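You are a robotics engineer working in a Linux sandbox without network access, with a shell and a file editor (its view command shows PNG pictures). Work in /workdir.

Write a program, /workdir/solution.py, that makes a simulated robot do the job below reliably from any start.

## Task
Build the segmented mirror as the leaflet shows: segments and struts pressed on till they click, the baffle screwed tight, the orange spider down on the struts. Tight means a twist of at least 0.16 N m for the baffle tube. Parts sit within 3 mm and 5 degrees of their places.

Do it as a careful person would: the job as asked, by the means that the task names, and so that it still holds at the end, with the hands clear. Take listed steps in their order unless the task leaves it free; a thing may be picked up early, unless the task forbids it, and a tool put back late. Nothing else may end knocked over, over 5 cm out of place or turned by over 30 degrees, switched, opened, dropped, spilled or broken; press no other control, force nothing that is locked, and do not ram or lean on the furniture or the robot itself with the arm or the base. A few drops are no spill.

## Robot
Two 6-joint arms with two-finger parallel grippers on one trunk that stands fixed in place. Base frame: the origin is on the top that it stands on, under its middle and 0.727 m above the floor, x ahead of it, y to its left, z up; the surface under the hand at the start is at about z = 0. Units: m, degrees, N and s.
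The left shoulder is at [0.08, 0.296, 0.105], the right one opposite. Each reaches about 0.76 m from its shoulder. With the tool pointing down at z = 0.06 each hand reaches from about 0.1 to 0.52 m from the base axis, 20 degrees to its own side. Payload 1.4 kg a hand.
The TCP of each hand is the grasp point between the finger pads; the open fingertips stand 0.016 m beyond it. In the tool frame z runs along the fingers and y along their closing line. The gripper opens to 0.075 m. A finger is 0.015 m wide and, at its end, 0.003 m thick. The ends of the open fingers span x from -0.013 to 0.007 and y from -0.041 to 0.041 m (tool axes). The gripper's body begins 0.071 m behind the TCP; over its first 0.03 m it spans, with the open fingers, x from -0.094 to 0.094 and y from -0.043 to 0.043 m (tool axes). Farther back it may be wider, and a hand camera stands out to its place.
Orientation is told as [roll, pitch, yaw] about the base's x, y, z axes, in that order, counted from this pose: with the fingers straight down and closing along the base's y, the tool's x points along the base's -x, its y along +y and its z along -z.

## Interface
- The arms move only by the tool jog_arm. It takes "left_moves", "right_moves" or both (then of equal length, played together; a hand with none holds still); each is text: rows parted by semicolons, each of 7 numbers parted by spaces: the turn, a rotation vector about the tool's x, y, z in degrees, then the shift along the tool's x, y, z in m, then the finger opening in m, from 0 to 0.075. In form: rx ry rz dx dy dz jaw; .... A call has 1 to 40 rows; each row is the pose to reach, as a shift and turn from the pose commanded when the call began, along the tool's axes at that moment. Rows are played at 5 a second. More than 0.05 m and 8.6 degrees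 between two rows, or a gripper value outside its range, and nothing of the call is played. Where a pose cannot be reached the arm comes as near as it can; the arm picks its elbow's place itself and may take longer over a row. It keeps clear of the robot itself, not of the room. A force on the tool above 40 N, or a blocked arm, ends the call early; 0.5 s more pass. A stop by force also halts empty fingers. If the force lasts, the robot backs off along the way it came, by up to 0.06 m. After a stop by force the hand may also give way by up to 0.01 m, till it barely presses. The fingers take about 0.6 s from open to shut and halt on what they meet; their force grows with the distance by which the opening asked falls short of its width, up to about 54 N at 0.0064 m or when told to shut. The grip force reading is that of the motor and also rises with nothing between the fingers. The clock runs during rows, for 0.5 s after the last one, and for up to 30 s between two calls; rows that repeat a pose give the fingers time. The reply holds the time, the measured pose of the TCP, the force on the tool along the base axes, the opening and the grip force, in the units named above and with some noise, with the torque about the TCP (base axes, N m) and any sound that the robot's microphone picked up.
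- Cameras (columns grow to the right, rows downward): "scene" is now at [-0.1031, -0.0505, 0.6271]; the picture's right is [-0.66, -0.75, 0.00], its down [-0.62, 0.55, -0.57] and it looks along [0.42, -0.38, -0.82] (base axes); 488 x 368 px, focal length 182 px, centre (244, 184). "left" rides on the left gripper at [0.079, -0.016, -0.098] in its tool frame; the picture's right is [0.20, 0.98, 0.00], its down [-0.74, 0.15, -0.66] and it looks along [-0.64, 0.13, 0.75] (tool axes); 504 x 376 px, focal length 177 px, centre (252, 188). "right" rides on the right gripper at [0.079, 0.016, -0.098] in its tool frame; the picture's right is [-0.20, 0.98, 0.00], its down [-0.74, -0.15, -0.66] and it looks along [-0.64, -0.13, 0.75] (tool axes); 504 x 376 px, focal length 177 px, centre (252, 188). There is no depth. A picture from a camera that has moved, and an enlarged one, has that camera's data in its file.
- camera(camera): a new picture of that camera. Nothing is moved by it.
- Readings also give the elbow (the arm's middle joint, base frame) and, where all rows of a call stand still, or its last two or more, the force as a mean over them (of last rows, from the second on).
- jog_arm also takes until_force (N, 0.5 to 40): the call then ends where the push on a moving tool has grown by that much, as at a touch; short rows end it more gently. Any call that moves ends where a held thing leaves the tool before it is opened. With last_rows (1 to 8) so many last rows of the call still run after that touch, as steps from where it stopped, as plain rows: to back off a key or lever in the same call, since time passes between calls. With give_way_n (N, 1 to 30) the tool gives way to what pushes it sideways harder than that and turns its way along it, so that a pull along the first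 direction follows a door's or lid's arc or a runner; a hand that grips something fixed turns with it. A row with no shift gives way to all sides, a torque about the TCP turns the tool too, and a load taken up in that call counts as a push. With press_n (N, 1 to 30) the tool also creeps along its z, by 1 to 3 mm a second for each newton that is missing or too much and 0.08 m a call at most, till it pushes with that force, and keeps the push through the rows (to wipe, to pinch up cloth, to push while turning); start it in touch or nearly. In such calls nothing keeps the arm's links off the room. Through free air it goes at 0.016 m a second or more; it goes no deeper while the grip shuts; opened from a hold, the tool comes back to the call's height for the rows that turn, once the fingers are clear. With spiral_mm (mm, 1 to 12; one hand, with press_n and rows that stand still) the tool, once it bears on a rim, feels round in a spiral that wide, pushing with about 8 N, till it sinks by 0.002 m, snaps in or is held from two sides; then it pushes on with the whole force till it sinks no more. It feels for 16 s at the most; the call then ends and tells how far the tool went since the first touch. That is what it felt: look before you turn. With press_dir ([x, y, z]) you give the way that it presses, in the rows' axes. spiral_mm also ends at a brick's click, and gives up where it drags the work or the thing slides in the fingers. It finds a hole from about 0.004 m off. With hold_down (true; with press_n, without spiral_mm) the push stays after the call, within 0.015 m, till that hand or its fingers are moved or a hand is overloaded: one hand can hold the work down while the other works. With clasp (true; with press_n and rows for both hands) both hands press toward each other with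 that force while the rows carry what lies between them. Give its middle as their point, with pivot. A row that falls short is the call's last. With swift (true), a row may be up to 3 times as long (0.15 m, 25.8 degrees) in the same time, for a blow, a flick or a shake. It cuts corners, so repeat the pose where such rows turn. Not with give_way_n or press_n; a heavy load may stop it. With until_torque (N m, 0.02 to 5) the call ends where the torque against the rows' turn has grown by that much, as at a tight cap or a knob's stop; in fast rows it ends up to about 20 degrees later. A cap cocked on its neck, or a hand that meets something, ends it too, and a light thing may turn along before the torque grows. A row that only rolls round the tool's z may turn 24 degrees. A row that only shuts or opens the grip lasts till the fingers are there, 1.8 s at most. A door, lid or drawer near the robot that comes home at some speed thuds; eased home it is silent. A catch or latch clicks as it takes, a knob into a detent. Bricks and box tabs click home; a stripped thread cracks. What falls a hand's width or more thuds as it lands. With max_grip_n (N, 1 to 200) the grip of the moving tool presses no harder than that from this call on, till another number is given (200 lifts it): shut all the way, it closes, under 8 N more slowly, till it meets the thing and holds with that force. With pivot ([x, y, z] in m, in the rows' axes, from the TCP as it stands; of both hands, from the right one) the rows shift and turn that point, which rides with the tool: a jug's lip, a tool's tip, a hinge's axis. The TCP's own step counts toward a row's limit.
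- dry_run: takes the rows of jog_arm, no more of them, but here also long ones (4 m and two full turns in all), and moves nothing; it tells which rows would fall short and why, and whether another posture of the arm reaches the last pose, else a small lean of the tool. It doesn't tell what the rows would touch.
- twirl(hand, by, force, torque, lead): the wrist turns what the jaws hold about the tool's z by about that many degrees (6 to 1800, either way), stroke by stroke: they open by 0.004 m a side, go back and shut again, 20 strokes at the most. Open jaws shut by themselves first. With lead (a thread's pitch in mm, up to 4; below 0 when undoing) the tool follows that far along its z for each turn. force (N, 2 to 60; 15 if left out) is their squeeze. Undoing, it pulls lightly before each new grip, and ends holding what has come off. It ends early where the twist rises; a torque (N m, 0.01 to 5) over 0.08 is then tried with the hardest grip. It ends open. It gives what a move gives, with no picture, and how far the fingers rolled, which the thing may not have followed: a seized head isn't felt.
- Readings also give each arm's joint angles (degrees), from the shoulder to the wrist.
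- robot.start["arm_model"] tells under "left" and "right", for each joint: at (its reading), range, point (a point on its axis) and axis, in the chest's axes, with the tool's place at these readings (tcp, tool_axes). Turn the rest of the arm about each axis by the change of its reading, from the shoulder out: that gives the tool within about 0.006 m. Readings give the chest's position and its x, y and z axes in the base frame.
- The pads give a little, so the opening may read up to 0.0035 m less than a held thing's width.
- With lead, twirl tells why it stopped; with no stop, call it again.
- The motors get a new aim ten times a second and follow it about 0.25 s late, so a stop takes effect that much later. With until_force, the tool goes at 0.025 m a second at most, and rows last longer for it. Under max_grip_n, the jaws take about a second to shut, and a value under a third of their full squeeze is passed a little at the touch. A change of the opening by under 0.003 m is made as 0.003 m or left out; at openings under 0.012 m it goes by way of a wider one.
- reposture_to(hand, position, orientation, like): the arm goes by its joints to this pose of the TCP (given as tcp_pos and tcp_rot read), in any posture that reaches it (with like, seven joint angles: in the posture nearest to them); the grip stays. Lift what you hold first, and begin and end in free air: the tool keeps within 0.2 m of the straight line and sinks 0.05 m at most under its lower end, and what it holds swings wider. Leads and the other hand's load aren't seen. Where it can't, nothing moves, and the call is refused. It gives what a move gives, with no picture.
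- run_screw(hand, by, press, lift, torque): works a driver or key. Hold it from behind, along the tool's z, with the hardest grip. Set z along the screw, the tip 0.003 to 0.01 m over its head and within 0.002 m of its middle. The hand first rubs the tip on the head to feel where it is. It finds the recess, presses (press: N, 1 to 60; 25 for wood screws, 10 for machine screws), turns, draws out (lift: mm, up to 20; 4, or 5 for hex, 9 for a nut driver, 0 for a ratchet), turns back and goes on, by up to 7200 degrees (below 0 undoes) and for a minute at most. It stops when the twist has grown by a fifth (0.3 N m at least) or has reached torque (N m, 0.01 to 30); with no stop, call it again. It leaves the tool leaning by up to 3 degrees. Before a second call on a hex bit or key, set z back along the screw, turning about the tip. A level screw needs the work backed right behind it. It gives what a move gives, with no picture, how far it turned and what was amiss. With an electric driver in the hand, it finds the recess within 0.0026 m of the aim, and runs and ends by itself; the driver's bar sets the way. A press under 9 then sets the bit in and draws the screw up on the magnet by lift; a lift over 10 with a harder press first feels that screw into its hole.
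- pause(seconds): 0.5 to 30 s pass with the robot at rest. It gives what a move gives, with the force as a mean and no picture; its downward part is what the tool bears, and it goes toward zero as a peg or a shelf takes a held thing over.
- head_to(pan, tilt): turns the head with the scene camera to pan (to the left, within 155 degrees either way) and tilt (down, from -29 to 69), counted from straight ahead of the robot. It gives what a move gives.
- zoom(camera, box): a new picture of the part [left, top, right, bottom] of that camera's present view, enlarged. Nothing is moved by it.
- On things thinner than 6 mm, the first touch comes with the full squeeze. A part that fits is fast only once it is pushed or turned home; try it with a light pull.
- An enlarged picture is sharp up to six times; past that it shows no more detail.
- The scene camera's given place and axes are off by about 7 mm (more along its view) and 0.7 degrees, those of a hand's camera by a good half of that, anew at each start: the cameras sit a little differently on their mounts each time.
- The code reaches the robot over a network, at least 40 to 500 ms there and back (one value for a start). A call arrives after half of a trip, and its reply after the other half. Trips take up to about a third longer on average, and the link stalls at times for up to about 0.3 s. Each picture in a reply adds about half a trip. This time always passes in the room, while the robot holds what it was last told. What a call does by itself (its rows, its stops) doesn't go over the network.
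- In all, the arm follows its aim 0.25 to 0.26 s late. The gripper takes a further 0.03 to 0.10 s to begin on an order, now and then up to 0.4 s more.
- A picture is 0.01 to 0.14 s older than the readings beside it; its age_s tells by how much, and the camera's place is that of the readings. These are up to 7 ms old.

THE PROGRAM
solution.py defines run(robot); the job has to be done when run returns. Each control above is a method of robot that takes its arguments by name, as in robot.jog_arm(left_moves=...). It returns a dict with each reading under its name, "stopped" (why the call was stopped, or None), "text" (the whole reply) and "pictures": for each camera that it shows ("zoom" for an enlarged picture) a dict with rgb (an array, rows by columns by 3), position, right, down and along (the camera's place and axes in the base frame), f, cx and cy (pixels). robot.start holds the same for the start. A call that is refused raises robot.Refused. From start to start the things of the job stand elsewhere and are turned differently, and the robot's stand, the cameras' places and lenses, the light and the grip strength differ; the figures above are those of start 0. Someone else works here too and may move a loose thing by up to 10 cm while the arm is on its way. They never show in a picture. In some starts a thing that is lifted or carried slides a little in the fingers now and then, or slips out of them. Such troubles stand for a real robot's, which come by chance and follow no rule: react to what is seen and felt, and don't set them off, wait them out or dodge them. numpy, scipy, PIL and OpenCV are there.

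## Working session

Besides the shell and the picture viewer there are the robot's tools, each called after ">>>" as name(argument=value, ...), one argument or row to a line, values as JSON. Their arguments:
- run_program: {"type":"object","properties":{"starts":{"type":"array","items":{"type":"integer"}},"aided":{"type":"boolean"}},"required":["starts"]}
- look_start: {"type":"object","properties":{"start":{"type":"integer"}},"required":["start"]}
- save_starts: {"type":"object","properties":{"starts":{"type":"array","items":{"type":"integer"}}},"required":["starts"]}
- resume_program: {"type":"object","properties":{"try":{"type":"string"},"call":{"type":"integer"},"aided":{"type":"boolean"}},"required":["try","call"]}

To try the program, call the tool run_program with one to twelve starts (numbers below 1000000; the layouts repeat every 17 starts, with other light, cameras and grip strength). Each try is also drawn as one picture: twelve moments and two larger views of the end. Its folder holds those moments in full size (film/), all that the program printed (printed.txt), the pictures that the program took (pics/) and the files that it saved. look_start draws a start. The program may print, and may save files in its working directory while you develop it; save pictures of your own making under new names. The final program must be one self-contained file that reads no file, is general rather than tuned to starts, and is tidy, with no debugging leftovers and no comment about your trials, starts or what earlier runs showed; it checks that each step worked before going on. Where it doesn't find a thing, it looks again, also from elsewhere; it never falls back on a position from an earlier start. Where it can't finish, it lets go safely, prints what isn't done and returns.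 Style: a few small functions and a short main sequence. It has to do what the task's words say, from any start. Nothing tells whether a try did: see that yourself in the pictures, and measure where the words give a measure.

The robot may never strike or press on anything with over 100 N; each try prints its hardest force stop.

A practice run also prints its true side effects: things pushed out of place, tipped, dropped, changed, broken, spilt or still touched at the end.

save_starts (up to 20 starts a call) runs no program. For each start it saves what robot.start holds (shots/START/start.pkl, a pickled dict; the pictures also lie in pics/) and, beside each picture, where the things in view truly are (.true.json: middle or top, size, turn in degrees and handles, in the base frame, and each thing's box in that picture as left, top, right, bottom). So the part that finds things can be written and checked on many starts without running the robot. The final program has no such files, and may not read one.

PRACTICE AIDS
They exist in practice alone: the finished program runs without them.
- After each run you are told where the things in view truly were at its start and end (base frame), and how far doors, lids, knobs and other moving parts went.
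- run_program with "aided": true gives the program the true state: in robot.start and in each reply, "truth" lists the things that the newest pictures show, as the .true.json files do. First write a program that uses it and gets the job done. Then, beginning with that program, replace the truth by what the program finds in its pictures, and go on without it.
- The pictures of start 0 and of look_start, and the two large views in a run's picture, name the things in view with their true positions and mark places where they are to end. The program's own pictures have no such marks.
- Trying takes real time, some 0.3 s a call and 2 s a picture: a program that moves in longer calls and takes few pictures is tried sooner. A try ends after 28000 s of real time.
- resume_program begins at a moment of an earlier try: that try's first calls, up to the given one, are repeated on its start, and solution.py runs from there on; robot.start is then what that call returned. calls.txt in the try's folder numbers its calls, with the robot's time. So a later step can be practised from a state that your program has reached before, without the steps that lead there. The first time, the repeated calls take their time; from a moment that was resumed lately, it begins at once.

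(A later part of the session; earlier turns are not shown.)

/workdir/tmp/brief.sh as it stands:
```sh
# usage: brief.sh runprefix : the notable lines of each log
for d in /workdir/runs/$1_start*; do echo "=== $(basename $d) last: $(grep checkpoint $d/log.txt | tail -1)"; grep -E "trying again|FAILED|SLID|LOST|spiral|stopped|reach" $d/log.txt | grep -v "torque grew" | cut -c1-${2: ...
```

```bash
cd /workdir; sh tmp/brief.sh 046 200 14; grep -h parked runs/046_*/log.txt
```

```text
=== 046_start112 last: == checkpoint 11 call 499 clock 909.0
=== 046_start113 last: == checkpoint 11 call 511 clock 735.7
=== 046_start114 last: == checkpoint 11 call 537 clock 914.9
    held 3 [-0.2 -0.2  0. ] [-0.16 -3.91  0.27] 0.86 69 [33, 39, 31, 48] SLID
=== 046_start115 last: == checkpoint 11 call 525 clock 879.8
the mirror segment was not where it had been; trying again
=== 046_start116 last: == checkpoint 11 call 546 clock 764.4
    held 3 [-1.8  0.4  2. ] [ 0.88 -7.47  0.08] 0.86 200 [63, 79, 68, 124] SLID
   . 707.1 tool [ 564.9 -587.9   73.5] [ -0.03 -30.6  -30.2 ] F [-2.3  1.5  1.2] w 0.0304 60.3 ["right hand out of reach, approached as far as the arm can: row 1 (row 1: the arm can't take that pose f
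the arm was stopped on its way; trying again
=== 046_start118 last: == checkpoint 11 call 506 clock 684.0
    held 3 [ 0.1 -0.1 -0. ] [-0.02 -2.81 -0.2 ] 0.82 84 [43, 49, 44, 55] SLID
    held 3 [ 0.2  0.1 -0.1] [ 0.06 -0.66 -0.  ] 0.82 94 [60, 60, 54, 62] SLID
parked [ 110.  -133.6  187.2] [ 179.92   20.31 -106.6 ]
parked [170.3 162.7 189.5] [-179.58   19.88  129.4 ]
parked [ 125.5 -139.5  187.4] [ 179.88   19.58 -111.64]
parked [ 152.  -152.6  187.4] [ 179.91   19.86 -121.8 ]
parked [ 124.7 -136.5  189.6] [ 179.75   20.36 -111.78]
parked [ 123.9 -139.   188.7] [ 179.65   19.65 -111.35]
```

```bash
cd /workdir; sed -n '/checkpoint 10/,$p' runs/046_start116/log.txt | grep -v lower | cut -c1-480; grep -c "can't take that pose" runs/*/log.txt | grep -v ":0"
```

```text
== checkpoint 10 call 498 clock 680.9
  choose spider [ 566.5 -589.3    0.6] [-0.39 -0.16 -0.51] tilt 30 score 1.3
    locate [ 0.2 -2.   3.8] [ 0.39  0.16 -0.17] 0.88 255 0.99
    locate [0.8 0.6 1.8] [0.   0.   0.18] 0.89 231 0.99
    held 3 [-1.8  0.4  2. ] [ 0.88 -7.47  0.08] 0.86 200 [63, 79, 68, 124] SLID
   . 707.1 tool [ 564.9 -587.9   73.5] [ -0.03 -30.6  -30.2 ] F [-2.3  1.5  1.2] w 0.0304 60.3 ["right hand out of reach, approached as far as the arm can: row 1 (row 1: the arm can't take that pose from this posture; short by 0.008 m and 1.0 degrees)"]
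the arm was stopped on its way; trying again
    held 1 [ 0.1 -0.  -0.4] [-0.28 -0.04 -0.01] 0.85 198 [166, 168, 151, 136] 
      plate [-0.4  0.7 -0. ] [0.06 0.06 0.22] 0.82 257
    held 0 [-0.1  0.1  0.2] [ 0.06 -0.01 -0.03] 0.85 198 [169, 162, 146, 132] 
      plate [-1.1  0.   0.3] [ 0.07  0.08 -0.11] 0.71 247
    held 0 [0.  0.1 0.1] [ 0.09  0.01 -0.03] 0.89 206 [184, 178, 161, 143] 
      plate [-0.8 -0.6 -0. ] [ 0.14  0.15 -0.2 ] 0.81 284
      plate [-1.   0.1 -0.1] [ 0.06  0.14 -0.17] 0.83 286
    seated spider [0.2 0.1 0.6] [-0.39 -0.4   0.1 ] 0.86 168
== checkpoint 11 call 546 clock 764.4
parked [ 124.7 -136.5  189.6] [ 179.75   20.36 -111.78]
runs/046_start116/log.txt:1
```

>>> run_program(
  starts=[119,120,121,122,123,124],
  aided=true,
)

```text
start 119: the program ran to its end; ended at 907 s after 556 calls; force stops 0; side effects: none; picture: runs/047_start119/film.png
truly, at the start (base frame, m): secondary mirror spider middle [0.473, -0.652, 0.014], turned 180.0 degrees; mirror segment middle [-0.014, -0.18, 0.008], turned 178.0 degrees; mirror segment middle [0.122, -0.182, 0.008], turned 161.0 degrees; mirror segment middle [0.349, -0.119, 0.008], turned 1.0 degrees; mirror segment middle [0.269, -0.387, 0.008], turned 45.0 degrees; mirror segment middle [0.22, -0.319, 0.008], turned -142.0 degrees; mirror segment middle [0.159, -0.047, 0.008], turned 178.0 degrees; baffle tube middle [0.682, -0.499, 0.028], turned -168.0 degrees; carbon strut middle [0.583, -0.47, 0.069], turned -45.0 degrees; leaflet middle [0.633, -0.156, 0.133], turned -51.0 degrees
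truly, at the end (base frame, m): secondary mirror spider middle [0.417, -0.277, 0.159], turned -165.0 degrees; mirror segment middle [0.36, -0.268, 0.04], turned 15.0 degrees; mirror segment middle [0.397, -0.305, 0.04], turned 135.0 degrees; mirror segment middle [0.424, -0.204, 0.04], turned -105.0 degrees; mirror segment middle [0.46, -0.241, 0.04], turned 135.0 degrees; mirror segment middle [0.373, -0.218, 0.04], turned -45.0 degrees; mirror segment middle [0.447, -0.291, 0.04], turned 135.0 degrees; baffle tube middle [0.41, -0.255, 0.056], turned -135.0 degrees; carbon strut middle [0.474, -0.191, 0.094], turned 0.0 degrees; carbon strut middle [0.323, -0.231, 0.094], turned -15.0 degrees; carbon strut middle [0.433, -0.342, 0.094], turned -30.0 degrees; coil shield middle [-0.113, 0.156, 0.01], turned -45.0 degrees; valve core middle [-0.17, 0.226, 0.046], turned -45.0 degrees

start 120: the program ran to its end; ended at 782 s after 481 calls; force stops 0; side effects: none; picture: runs/047_start120/film.png
truly, at the start (base frame, m): secondary mirror spider middle [0.429, -0.556, 0.014], turned 114.0 degrees; mirror segment middle [0.282, -0.052, 0.008], turned -124.0 degrees; mirror segment middle [0.219, 0.014, 0.008], turned -151.0 degrees; mirror segment middle [0.2, -0.321, 0.008], turned 29.0 degrees; mirror segment middle [0.149, -0.048, 0.008], turned 2.0 degrees; mirror segment middle [-0.042, -0.1, 0.008], turned -137.0 degrees; mirror segment middle [0.139, -0.179, 0.008], turned -74.0 degrees; baffle tube middle [0.279, -0.395, 0.028], turned 179.0 degrees; carbon strut middle [0.442, -0.329, 0.069], turned -45.0 degrees; carbon strut middle [0.477, -0.364, 0.069], turned -45.0 degrees; carbon strut middle [0.513, -0.4, 0.069], turned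 -45.0 degrees; leaflet middle [0.542, -0.062, 0.133], turned -53.0 degrees
truly, at the end (base frame, m): secondary mirror spider middle [0.345, -0.206, 0.159], turned -165.0 degrees; mirror segment middle [0.353, -0.134, 0.04], turned 135.0 degrees; mirror segment middle [0.376, -0.221, 0.04], turned 135.0 degrees; mirror segment middle [0.289, -0.197, 0.04], turned 135.0 degrees; mirror segment middle [0.39, -0.17, 0.04], turned -45.0 degrees; mirror segment middle [0.326, -0.234, 0.04], turned 135.0 degrees; mirror segment middle [0.303, -0.147, 0.04], turned -45.0 degrees; baffle tube middle [0.339, -0.184, 0.056], turned -149.0 degrees; carbon strut middle [0.403, -0.12, 0.094], turned 15.0 degrees; carbon strut middle [0.252, -0.161, 0.094], turned 15.0 degrees; carbon strut middle [0.363, -0.271, 0.094], turned -30.0 degrees; coil shield middle [-0.184, 0.226, 0.01], turned -45.0 degrees

start 121: the program ran to its end; ended at 877 s after 496 calls; force stops 0; side effects: none; picture: runs/047_start121/film.png
truly, at the start (base frame, m): secondary mirror spider middle [0.492, -0.609, 0.014], turned -174.0 degrees; mirror segment middle [0.169, 0.064, 0.008], turned -65.0 degrees; mirror segment middle [0.32, -0.135, 0.008], turned 53.0 degrees; mirror segment middle [0.319, -0.392, 0.008], turned 100.0 degrees; mirror segment middle [0.264, -0.047, 0.008], turned -121.0 degrees; mirror segment middle [0.163, -0.184, 0.008], turned 53.0 degrees; mirror segment middle [0.071, -0.12, 0.008], turned 94.0 degrees; baffle tube middle [0.382, -0.45, 0.028], turned 160.0 degrees; carbon strut middle [0.513, -0.4, 0.069], turned -45.0 degrees; carbon strut middle [0.548, -0.435, 0.069], turned -45.0 degrees; carbon strut middle [0.583, -0.47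, 0.069], turned -45.0 degrees
truly, at the end (base frame, m): secondary mirror spider middle [0.416, -0.277, 0.159], turned -165.0 degrees; mirror segment middle [0.447, -0.291, 0.04], turned -165.0 degrees; mirror segment middle [0.36, -0.268, 0.04], turned -105.0 degrees; mirror segment middle [0.424, -0.204, 0.04], turned 135.0 degrees; mirror segment middle [0.397, -0.305, 0.04], turned 75.0 degrees; mirror segment middle [0.373, -0.218, 0.04], turned 75.0 degrees; baffle tube middle [0.41, -0.255, 0.056], turned -170.0 degrees; carbon strut middle [0.474, -0.191, 0.094], turned 1.0 degrees; carbon strut middle [0.323, -0.231, 0.094], turned -15.0 degrees; coil shield middle [-0.113, 0.156, 0.01], turned -45.0 degrees; valve core middle [-0.17, 0.226, 0.046], turned -45.0 degrees

start 122: the program ran to its end; ended at 338 s after 183 calls; force stops 0; side effects: none; picture: runs/047_start122/film.png
truly, at the start (base frame, m): secondary mirror spider middle [0.191, -0.715, 0.014], turned -8.0 degrees; mirror segment middle [0.167, -0.164, 0.008], turned 172.0 degrees; mirror segment middle [0.295, -0.195, 0.008], turned 156.0 degrees; mirror segment middle [0.159, -0.063, 0.008], turned -59.0 degrees; mirror segment middle [0.253, -0.041, 0.008], turned -63.0 degrees; mirror segment middle [0.064, -0.11, 0.008], turned -33.0 degrees; mirror segment middle [0.223, 0.055, 0.008], turned -10.0 degrees; baffle tube middle [0.35, -0.524, 0.028], turned 15.0 degrees; carbon strut middle [0.23, -0.495, 0.069], turned -90.0 degrees; carbon strut middle [0.23, -0.545, 0.069], turned -90.0 degrees; carbon strut middle [0.23, -0.595, 0.069], turned -90.0 degrees; leaflet middle [0.5, -0.387, 0.133], turned -88.0 degrees; coil shield middle [0.18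, 0.34, 0.01], turned -90.0 degrees
truly, at the end (base frame, m): secondary mirror spider middle [0.191, -0.715, 0.014], turned -8.0 degrees; mirror segment middle [0.167, -0.164, 0.008], turned 172.0 degrees; mirror segment middle [0.295, -0.195, 0.008], turned 156.0 degrees; mirror segment middle [0.159, -0.063, 0.008], turned -59.0 degrees; mirror segment middle [0.253, -0.041, 0.008], turned -63.0 degrees; mirror segment middle [0.305, -0.346, 0.04], turned -150.0 degrees; mirror segment middle [0.223, 0.055, 0.008], turned -10.0 degrees; baffle tube middle [0.35, -0.524, 0.028], turned 15.0 degrees; carbon strut middle [0.23, -0.495, 0.069], turned -90.0 degrees; carbon strut middle [0.23, -0.545, 0.069], turned -90.0 degrees; coil shield middle [0.18, 0.34, 0.01], turned -90.0 degrees; valve core middle [0.19, 0.43, 0.046], turned -90.0 degrees; leaflet middle [0.5, -0.387, 0.133], turned -88.0 degrees

start 123: the program ran to its end; ended at 845 s after 521 calls; force stops 0; side effects: none; picture: runs/047_start123/film.png
truly, at the start (base frame, m): secondary mirror spider middle [0.469, -0.613, 0.014], turned -38.0 degrees; mirror segment middle [0.317, -0.38, 0.008], turned -120.0 degrees; mirror segment middle [0.363, -0.484, 0.008], turned 139.0 degrees; mirror segment middle [0.249, -0.102, 0.008], turned -60.0 degrees; mirror segment middle [0.285, -0.187, 0.008], turned 173.0 degrees; mirror segment middle [0.254, 0.029, 0.008], turned -49.0 degrees; mirror segment middle [0.148, -0.04, 0.008], turned -127.0 degrees; baffle tube middle [0.168, -0.178, 0.028], turned -80.0 degrees; carbon strut middle [0.513, -0.4, 0.069], turned -45.0 degrees; carbon strut middle [0.548, -0.435, 0.069], turned -45.0 degrees; carbon strut middle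 [0.583, -0.47, 0.069], turned -45.0 degrees; leaflet middle [0.54, -0.069, 0.133], turned -50.0 degrees
truly, at the end (base frame, m): secondary mirror spider middle [0.426, -0.239, 0.159], turned -45.0 degrees; mirror segment middle [0.447, -0.291, 0.04], turned -105.0 degrees; mirror segment middle [0.36, -0.268, 0.04], turned -165.0 degrees; mirror segment middle [0.46, -0.241, 0.04], turned -45.0 degrees; mirror segment middle [0.397, -0.305, 0.04], turned -165.0 degrees; mirror segment middle [0.373, -0.218, 0.04], turned -45.0 degrees; mirror segment middle [0.424, -0.204, 0.04], turned 135.0 degrees; baffle tube middle [0.41, -0.255, 0.056], turned -101.0 degrees; carbon strut middle [0.474, -0.191, 0.094], turned 0.0 degrees; carbon strut middle [0.323, -0.231, 0.094], turned -15.0 degrees; carbon strut middle [0.433, -0.341, 0.094], turned -30.0 degrees; coil shield middle [-0.113, 0.156, 0.01], turned -45.0 degrees; valve core middle [-0.17, 0.226, 0.046], turned -45.0 degrees; leaflet middle [0.54, -0.069, 0.133], turned -50.0 degrees

start 124: the program ran to its end; ended at 867 s after 547 calls; force stops 0; side effects: none; picture: runs/047_start124/film.png
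truly, at the start (base frame, m): secondary mirror spider middle [0.596, 0.358, 0.014], turned 98.0 degrees; mirror segment middle [0.103, 0.162, 0.008], turned -139.0 degrees; mirror segment middle [0.425, 0.162, 0.008], turned -42.0 degrees; mirror segment middle [0.298, -0.048, 0.008], turned 104.0 degrees; mirror segment middle [0.23, 0.198, 0.008], turned 28.0 degrees; mirror segment middle [0.34, 0.103, 0.008], turned -43.0 degrees; mirror segment middle [0.258, 0.045, 0.008], turned 154.0 degrees; baffle tube middle [0.392, 0.516, 0.028], turned -89.0 degrees; carbon strut middle [0.47, 0.442, 0.069], turned 45.0 degrees; carbon strut middle [0.506, 0.477, 0.069], turned 45.0 degrees; carbon strut middle [0.541, 0.513, 0.069], turned 45.0 degrees; leaflet middle [0.224, 0.578, 0.133], turned 48.0 degrees
truly, at the end (base frame, m): secondary mirror spider middle [0.309, 0.355, 0.159], turned 45.0 degrees; mirror segment middle [0.375, 0.326, 0.04], turned -15.0 degrees; mirror segment middle [0.275, 0.353, 0.04], turned -15.0 degrees; mirror segment middle [0.312, 0.39, 0.04], turned 165.0 degrees; mirror segment middle [0.339, 0.289, 0.04], turned 45.0 degrees; mirror segment middle [0.288, 0.303, 0.04], turned -75.0 degrees; mirror segment middle [0.362, 0.376, 0.04], turned -135.0 degrees; baffle tube middle [0.325, 0.339, 0.056], turned -165.0 degrees; carbon strut middle [0.262, 0.403, 0.094], turned 45.0 degrees; carbon strut middle [0.302, 0.252, 0.094], turned -2.0 degrees; carbon strut middle [0.412, 0.363, 0.094], turned 29.0 degrees; leaflet middle [0.224, 0.578, 0.133], turned 48.0 degrees
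```

```bash
cd /workdir; sed -i 's/|SLID|/|/' tmp/brief.sh; sh tmp/brief.sh 047 200 14
```

```text
=== 047_start119 last: == checkpoint 11 call 555 clock 901.5
   . 435.0 tool [ 667.7 -486.9   41.9] [ -0.62 -59.89 -68.27] F [ 6.8 -1.3 -0.6] w 0.0494 0.0 ['right hand out of reach, approached as far as the arm can: row 1 (row 1: the arm is stretched; short by 
   . 435.9 tool [ 669.1 -487.1   46.6] [  0.65 -60.15 -69.43] F [-4.4  0.6  0.7] w 0.0494 0.1 ['right hand out of reach, approached as far as the arm can: row 1 (row 1: the arm is stretched; short by 
   . 436.9 tool [ 669.1 -487.1   46.6] [  0.65 -60.15 -69.43] F [-4.2  0.5  1.3] w 0.0494 0.0 ['right hand out of reach, approached as far as the arm can: row 1 (row 1: the arm is stretched; short by 
   . 437.8 tool [ 669.1 -487.1   46.6] [  0.65 -60.15 -69.43] F [-3.9  1.4  0.6] w 0.0494 0.0 ['right hand out of reach, approached as far as the arm can: row 1 (row 1: the arm is stretched; short by 
   . 438.8 tool [ 669.1 -487.1   46.6] [  0.65 -60.15 -69.43] F [-4.2 -0.4  0.1] w 0.0494 0.2 ['right hand out of reach, approached as far as the arm can: row 1 (row 1: the arm is stretched; short by 
   . 439.7 tool [ 666.2 -487.4   40.4] [ -1.12 -59.7  -67.98] F [ 6.6 -1.3 -1.4] w 0.0494 0.0 ['right hand out of reach, approached as far as the arm can: row 1 (row 1: the arm is stretched; short by 
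   . 440.7 tool [ 666.1 -487.5   40.4] [ -1.12 -59.7  -67.88] F [ 6.1 -0.7 -0.9] w 0.0494 0.1 ['right hand out of reach, approached as far as the arm can: row 1 (row 1: the arm is stretched; short by 
   . 441.6 tool [ 668.1 -487.3   47.5] [  0.94 -60.34 -70.33] F [-1.2  0.5  0.4] w 0.0494 0.0 ['right hand out of reach, approached as far as the arm can: row 1 (row 1: the arm is stretched; short by 
=== 047_start120 last: == checkpoint 11 call 480 clock 777.9
=== 047_start121 last: == checkpoint 11 call 495 clock 871.5
   . 438.0 tool [ 387.8 -304.9   56.9] [  1.37  -9.64 -14.53] F [-4.4  2.3 -0.8] w 0.0492 56.2 ['the right tool went since the first touch: [0.0001, -0.0004, -0.001]', 'heard: snap', 'stopped in row 3
      spiral [-0.7 -0.1  5.5] [ 0.54 -1.59  0.13] ['head pan, tilt: [-10.8, 60.0]', 'heard: snap', 'stopped in row 3 (right hand): it sank and bears again, or is held from two sides; the commanded pos
=== 047_start122 last: == checkpoint 1 call 167 clock 316.6
no mirror segment can be gripped; trying again
FAILED the mirror segment could not be put on
=== 047_start123 last: == checkpoint 11 call 520 clock 839.6
=== 047_start124 last: == checkpoint 11 call 546 clock 863.0
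   . 247.7 tool [389.2 202.5  99.5] [  3.73 -18.68 -28.24] F [ 0.1 -0.8  0.1] w 0.0 34.8 ['stopped in row 6 (left hand): the held thing left the tool; the commanded pose is now the measured one']
the arm was stopped on its way; trying again
      LOST at [395.6 201.1  80.9] [-1.66 -9.21  2.46] 0.0
   . 366.2 tool [105.2 158.   76.3] [-0.26 -9.68 10.78] F [-1.5 -1.3  0.7] w 0.0644 0.1 ["left hand out of reach, approached as far as the arm can: row 3 (row 3: the arm would meet the robot's body; s
the hand was stopped on its way to the mirror segment; trying again
   . 377.0 tool [122.3 163.3  72.3] [   0.27    0.19 -108.88] F [ 0.3 -1.1  1.9] w 0.0644 0.0 ["left hand out of reach, approached as far as the arm can: row 3 (row 3: the arm would meet the robot's b
the hand was stopped on its way to the mirror segment; trying again
   . 386.3 tool [130.5 160.9  56.8] [   0.12   -9.7  -169.67] F [1.5 1.2 2. ] w 0.0644 0.1 ["left hand out of reach, approached as far as the arm can: row 5 (row 5: the arm would meet the robot's body
the hand was stopped on its way to the mirror segment; trying again
   . 395.6 tool [130.1 186.   77. ] [  -0.01  -20.03 -109.16] F [2.1 0.3 0.7] w 0.0644 0.0 ["left hand out of reach, approached as far as the arm can: row 3 (row 3: the arm would meet the robot's body
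the hand was stopped on its way to the mirror segment; trying again
```

```bash
cd /workdir; grep -vE "lower|press" runs/047_start122/log.txt | cut -c1-190 | uniq | head -120
```

```text
    backplate 1.0 [ 270.8 -326.8   32.2] [-0.19 -0.54  0.32] 0.98 279 0.99
    fingers [ 5.   4.4 -1.3] [-0.  0.  0.] 0.7994325963900586 0.748062015503876
    plate [ 252.7 -309.9   31.5] [ 7.18  0.33 60.09] 0.46 0.86 288
    plate [ 285.4 -323.9   28.8] [ 0.74  0.12 59.93] 0.81 0.84 303
    plate [ 287.  -323.6   29.4] [-0.16 -0.02 59.7 ] 0.83 0.84 300
    plate [ 287.7 -323.9   28.8] [-0.17  0.22 59.9 ] 0.86 0.88 268
    plate [ 288.1 -323.3   28.6] [ 0.13 -0.09 59.3 ] 0.89 0.9 271
    leaflet [192.1   8.4 -29. ] [  0.   0. -78.] 0.19889371844564346 108.19818283443004 [5, 5, 7, 10, 21, 22]
errors [-0.   -0.29 -0.27 -6.53  2.26  0.51  0.    0.   -0.    0.13  0.01 -0.  ] [ 0.2 -0.2  0.1  6.3  4.5  0.7]
    strut rack 0.38 [ 199.4 -308.7   -0. ] [-0.32  0.06  9.29] 0.16 18 0.14
    strut rack 0.38 [ 795.4 -473.7   -0.3] [ -1.22  -0.29 156.32] 0.19 43 0.18
    strut rack 0.32 [-45.2 -65.4   0. ] [ 0.07  0.14 -0.77] 0.19 29 0.18
    mirror segment 0.96 [  93.5 -111.4   -0.1] [-0.52  0.18 25.79] 0.93 110 0.94
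    mirror segment 0.92 [254.1  52.1   0.2] [-0.41 -0.49 49.58] 0.94 118 0.97
    mirror segment 0.66 [ 812.1 -484.     0. ] [-0.02  0.07 50.97] 0.28 20 0.3
    mirror segment 0.35 [ 474.9 -362.9   -0. ] [ 0.03 -0.02 27.01] 0.27 17 0.23
    baffle tube 0.58 [ 154.7 -318.4   -0. ] [-0.11 -0.02 -0.86] 0.4 14 0.36
    baffle tube 0.55 [ 728.3 -327.7   -0. ] [0.   0.02 4.36] 0.25 22 0.34
    baffle tube 0.46 [ 568.8 -326.1   -0. ] [ 0.06 -0.07  1.62] 0.25 23 0.29
    spider 0.68 [ 453.1 -426.4    0. ] [  0.04   0.08 115.84] 0.37 17 0.07
    strut rack 0.65 [ 254.9 -547.1    1.4] [ 0.23 -0.16 89.35] 0.88 344 0.73
    mirror segment 0.51 [ 518.7 -473.2    0. ] [ 0.1  -0.11 46.46] 0.15 18 0.32
    mirror segment 0.48 [ 490.9 -353.1    0. ] [-0.01 -0.1  43.1 ] 0.17 23 0.29
    mirror segment 0.36 [ 515.9 -593.2    0. ] [-0.1  -0.03 -8.29] 0.19 9 0.2
    mirror segment 0.33 [ 519.1 -465.9    0. ] [ 0.11  0.07 42.32] 0.17 22 0.3
    mirror segment 0.32 [ 625.5 -535.2    0. ] [ 0.05 -0.03 23.64] 0.19 15 0.25
    mirror segment 0.28 [ 242.1 -657.5   -0. ] [ 0.08 -0.04 11.2 ] 0.22 22 0.25
    baffle tube 0.77 [ 376.1 -529.6   -0.3] [-0.18 -0.02  0.49] 0.98 129 0.97
    spider 0.45 [ 621.3 -519.7    0. ] [-0.37  0.24 90.88] 0.13 26 0.32
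    spider 0.34 [ 631.6 -525.    -0. ] [  0.05  -0.03 103.77] 0.16 29 0.23
    spider 0.3 [ 590.2 -459.9    0.1] [-0.64  0.85 73.  ] 0.13 38 0.17
    mirror segment 0.4 [ 671.7 -568.2   -0. ] [-0.06  0.03 17.05] 0.19 19 0.24
    mirror segment 0.39 [ 507.9 -365.7    0.2] [-0.4  -0.24 40.18] 0.22 30 0.27
    mirror segment 0.35 [ 546.5 -484.9    0. ] [ 0.57 -0.23 16.91] 0.29 55 0.2
    mirror segment 0.24 [ 643.6 -374.8    0. ] [-0.08 -0.03 58.94] 0.1 13 0.17
    mirror segment 0.23 [175.6 131.9   0.1] [ 0.1  -0.01 29.28] 0.39 49 0.28
    mirror segment 0.2 [174.8 131.9   0. ] [ 0.01 -0.18 28.95] 0.4 52 0.25
    spider 0.45 [ 675.7 -557.5    0. ] [  0.02  -0.01 106.27] 0.22 44 0.26
    spider 0.25 [ 438.1 -444.7   -0.1] [ 0.18 -0.79 88.32] 0.16 34 0.12
    spider 0.22 [ 646.9 -461.2    0. ] [-0.13  0.43 46.21] 0.17 52 0.17
    mirror segment 0.73 [ 510.9 -475.8   -0. ] [ 0.08 -0.05 46.87] 0.29 23 0.45
    mirror segment 0.66 [ 794.5 -595.7    0. ] [ 0.05 -0.06 14.07] 0.43 29 0.34
    mirror segment 0.65 [ 809.6 -486.4    0. ] [-0.02  0.11 32.48] 0.24 17 0.31
    mirror segment 0.54 [ 508.6 -585.2    0. ] [-0.02 -0.02 32.1 ] 0.21 16 0.22
    mirror segment 0.54 [ 538.1 -612.8   -0. ] [-0.01 -0.06  2.65] 0.25 18 0.32
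    mirror segment 0.34 [ 491.5 -357.4   -0. ] [ 0.06 -0.02 10.77] 0.31 26 0.21
    spider 0.31 [ 501.1 -561.3    0. ] [ 0.17 -0.44 33.94] 0.13 33 0.17
    mirror segment 0.43 [ 573.1 -592.    -0. ] [ 0.09  0.09 42.11] 0.35 22 0.29
    mirror segment 0.42 [ 544.2 -578.1    0. ] [-0.01 -0.22 10.4 ] 0.18 14 0.25
    mirror segment 0.36 [ 517.4 -345.1    0.2] [-0.1  -0.73 43.58] 0.28 43 0.28
    mirror segment 0.34 [ 689.5 -483.8    0. ] [-0.15  0.07 26.54] 0.13 17 0.19
    mirror segment 0.32 [ 542.  -467.    -0.2] [ 0.09  0.01 46.81] 0.16 23 0.2
    spider 0.36 [ 682.4 -503.2   -0. ] [ 0.02 -0.01 98.26] 0.13 29 0.17
    spider 0.24 [ 600.9 -536.4    0.1] [-0.47 -0.37 24.43] 0.16 31 0.22
    spider 0.23 [ 687.1 -371.     0. ] [ 0.02 -0.04 17.99] 0.12 32 0.16
    mirror segment 0.66 [ 810.4 -487.3    0. ] [-0.1   0.04 30.83] 0.21 15 0.28
    mirror segment 0.65 [ 795.1 -596.    -0. ] [ 0.13  0.04 14.73] 0.36 24 0.32
    spider 0.34 [ 725.4 -460.1    0. ] [-0.   -0.04 -3.16] 0.23 15 0.12
    spider 0.29 [ 755.9 -570.1    0. ] [ 0.29  0.14 60.24] 0.19 28 0.1
    mirror segment 0.22 [199.7 141.8   0.4] [ 1.79 -1.21 29.17] 0.34 42 0.28
    spider 0.21 [ 90.5 116.1  -0. ] [-0.13  0.47  3.43] 0.17 40 0.19
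    mirror segment 0.66 [ 809.3 -486.3    0.1] [-0.03  0.09 32.88] 0.21 15 0.32
    mirror segment 0.65 [ 794.6 -595.8    0. ] [ 0.04 -0.05 14.11] 0.4 27 0.34
    mirror segment 0.39 [ 492.1 -357.5   -0. ] [0.07 0.02 0.68] 0.2 17 0.2
    mirror segment 0.21 [ 549.1 -417.7   -0. ] [ 0.02  0.1  52.7 ] 0.18 14 0.23
    spider 0.31 [ 452.5 -368.2   -0. ] [ 0.22 -0.06 98.92] 0.11 18 0.09
    mirror segment 0.21 [-187.  -411.1    0. ] [-0.02  0.   -2.66] 0.11 21 0.16
    mirror segment 0.2 [-142.2 -396.9    0. ] [ 0.   -0.   -1.87] 0.1 18 0.15
    spider 0.21 [ 11.1 120.7   0. ] [-0.   -0.01 -0.48] 0.27 25 0.13
    mirror segment 0.43 [ 527.4 -478.2   -0.1] [ 0.17 -0.24 43.8 ] 0.18 24 0.28
    mirror segment 0.42 [ 620.1 -658.8    0.1] [-0.37 -0.29  0.97] 0.15 18 0.22
    mirror segment 0.38 [ 664.5 -515.7    0. ] [-0.04  0.05 27.37] 0.14 14 0.22
    mirror segment 0.37 [ 519.4 -591.9   -0.1] [-0.02 -0.16 58.01] 0.14 21 0.16
    mirror segment 0.31 [ 555.4 -491.7    0. ] [-0.12  0.09 10.95] 0.17 21 0.26
    spider 0.41 [ 631.5 -445.5    0. ] [ 0.19 -0.16 44.82] 0.23 39 0.26
    spider 0.36 [ 644.5 -522.6    0. ] [-0.02  0.18 90.62] 0.13 27 0.26
    spider 0.22 [ 593.4 -626.7    0. ] [ 0.08 -0.37 74.66] 0.15 38 0.14
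    mirror segment 0.72 [ 511.3 -476.2   -0. ] [ 0.05 -0.03 47.87] 0.28 22 0.46
    mirror segment 0.66 [ 811.9 -484.2    0. ] [-0.07  0.1  49.59] 0.28 20 0.3
    mirror segment 0.66 [ 794.6 -595.8   -0. ] [ 0.09 -0.04 14.15] 0.44 30 0.34
    mirror segment 0.35 [ 491.4 -357.3   -0. ] [ 0.04 -0.02 10.73] 0.29 25 0.21
    mirror segment 0.24 [ 538.8 -491.5   -0. ] [ 0.    0.09 58.06] 0.21 16 0.17
    spider 0.26 [ 499.4 -475.1   -0. ] [ 0.2  -0.05 92.59] 0.17 31 0.15
    mirror segment 0.51 [ 507.  -347.4    0. ] [ 0.48  0.11 41.29] 0.2 28 0.35
    mirror segment 0.46 [ 625.5 -640.3    0. ] [-0.06  0.05 13.06] 0.2 17 0.33
    mirror segment 0.43 [ 530.9 -469.3   -0.2] [ 0.07 -0.04 45.33] 0.14 17 0.31
    mirror segment 0.42 [ 521.6 -585.3    0. ] [-0.19 -0.2  -2.67] 0.17 18 0.19
    mirror segment 0.36 [ 673.5 -495.7    0. ] [-0.06  0.03 15.01] 0.16 15 0.23
    mirror segment 0.33 [ 561.4 -480.3   -0. ] [ 0.11  0.17 18.44] 0.17 19 0.28
    spider 0.41 [ 653.6 -502.8    0. ] [-0.14  0.32 90.33] 0.13 25 0.32
    spider 0.35 [ 576.9 -535.7   -0.1] [ 0.56  1.19 16.66] 0.14 37 0.17
    spider 0.32 [ 614.  -375.3   -0. ] [-0.01  0.06 97.68] 0.26 27 0.23
    mirror segment 0.66 [ 809.5 -486.5    0. ] [-0.05  0.14 38.42] 0.2 14 0.35
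    mirror segment 0.35 [ 491.2 -357.3   -0. ] [ 0.01 -0.02 10.94] 0.28 24 0.21
    mirror segment 0.22 [ 548.7 -417.9   -0. ] [ 0.04  0.03 57.83] 0.38 17 0.35
    mirror segment 0.5 [ 502.1 -352.1   -0.1] [ 0.24  0.28 38.66] 0.2 26 0.34
    mirror segment 0.46 [ 523.  -594.5   -0. ] [-0.01 -0.01 -8.02] 0.21 9 0.2
    mirror segment 0.44 [ 526.8 -473.8   -0.1] [ 0.19 -0.06 47.47] 0.2 23 0.34
    mirror segment 0.36 [ 546.7 -523.8   -0. ] [ 0.01  0.11 29.73] 0.33 18 0.41
    mirror segment 0.34 [ 661.9 -503.7   -0. ] [ 0.02  0.07 26.43] 0.13 12 0.23
    mirror segment 0.29 [ 242.3 -659.5   -0. ] [0.02 0.01 3.57] 0.12 14 0.21
    spider 0.41 [ 644.5 -514.     0.1] [-0.51  0.54 88.5 ] 0.13 29 0.29
    spider 0.41 [ 563.7 -542.8    0. ] [-0.36  0.4  14.14] 0.27 40 0.26
    spider 0.36 [ 593.9 -452.8   -0.3] [ 1.11 -0.44 73.09] 0.14 43 0.16
  known mirror segment [  93.5 -111.4   -0.1] [-0.52  0.18 25.79] [(12, 'mirror segment')]
  known mirror segment [254.1  52.1   0.2] [-0.41 -0.49 49.58] [(10, 'mirror segment')]
  known strut [ 254.4 -597.1    6.3] [ 0.23 -0.16 89.35] [(13, 'carbon strut')]
  known strut [ 254.9 -547.1    6.4] [ 0.23 -0.16 89.35] [(13, 'carbon strut')]
  known strut [ 255.5 -497.1    6.6] [ 0.23 -0.16 89.35] [(13, 'carbon strut')]
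  known baffle tube [ 376.1 -529.6   -0.3] [-0.18 -0.02  0.49] [(14, 'baffle tube')]
  leaflet true [0.5, -0.387, 0.133] -88.0 found [ 354.1 -153.4    2.8] [ -0.    -0.02 -15.48]
== checkpoint 0 call 137 clock 241.9
  choose mirror segment [  93.5 -111.4   -0.1] [-0.52  0.18 25.79] tilt 10 score 1.25
    locate [ 4.4 -1.6  1.3] [ 0.52 -0.18  0.42] 0.93 126 0.97
    locate [-0.7  1.  -0.6] [-0.  0. -0.] 0.97 129 0.97
    held 1 [-0.8 -0.1 -0.7] [-0.55 -0.02 -0.11] 0.91 136 [123, 123, 111, 96] 
    held 0 [-0.   0.1  0.1] [ 0.09 -0.07  0.07] 0.87 122 [106, 106, 95, 87] 
      plate [-0.4 -1.   0.3] [ 0.    0.03 -0.12] 0.9 256
    held 0 [-0. -0.  0.] [-0.15 -0.05  0.05] 0.83 117 [97, 95, 86, 85] 
      plate [-0.7 -1.1  0.1] [-0.05  0.09 -0.18] 0.9 243
```

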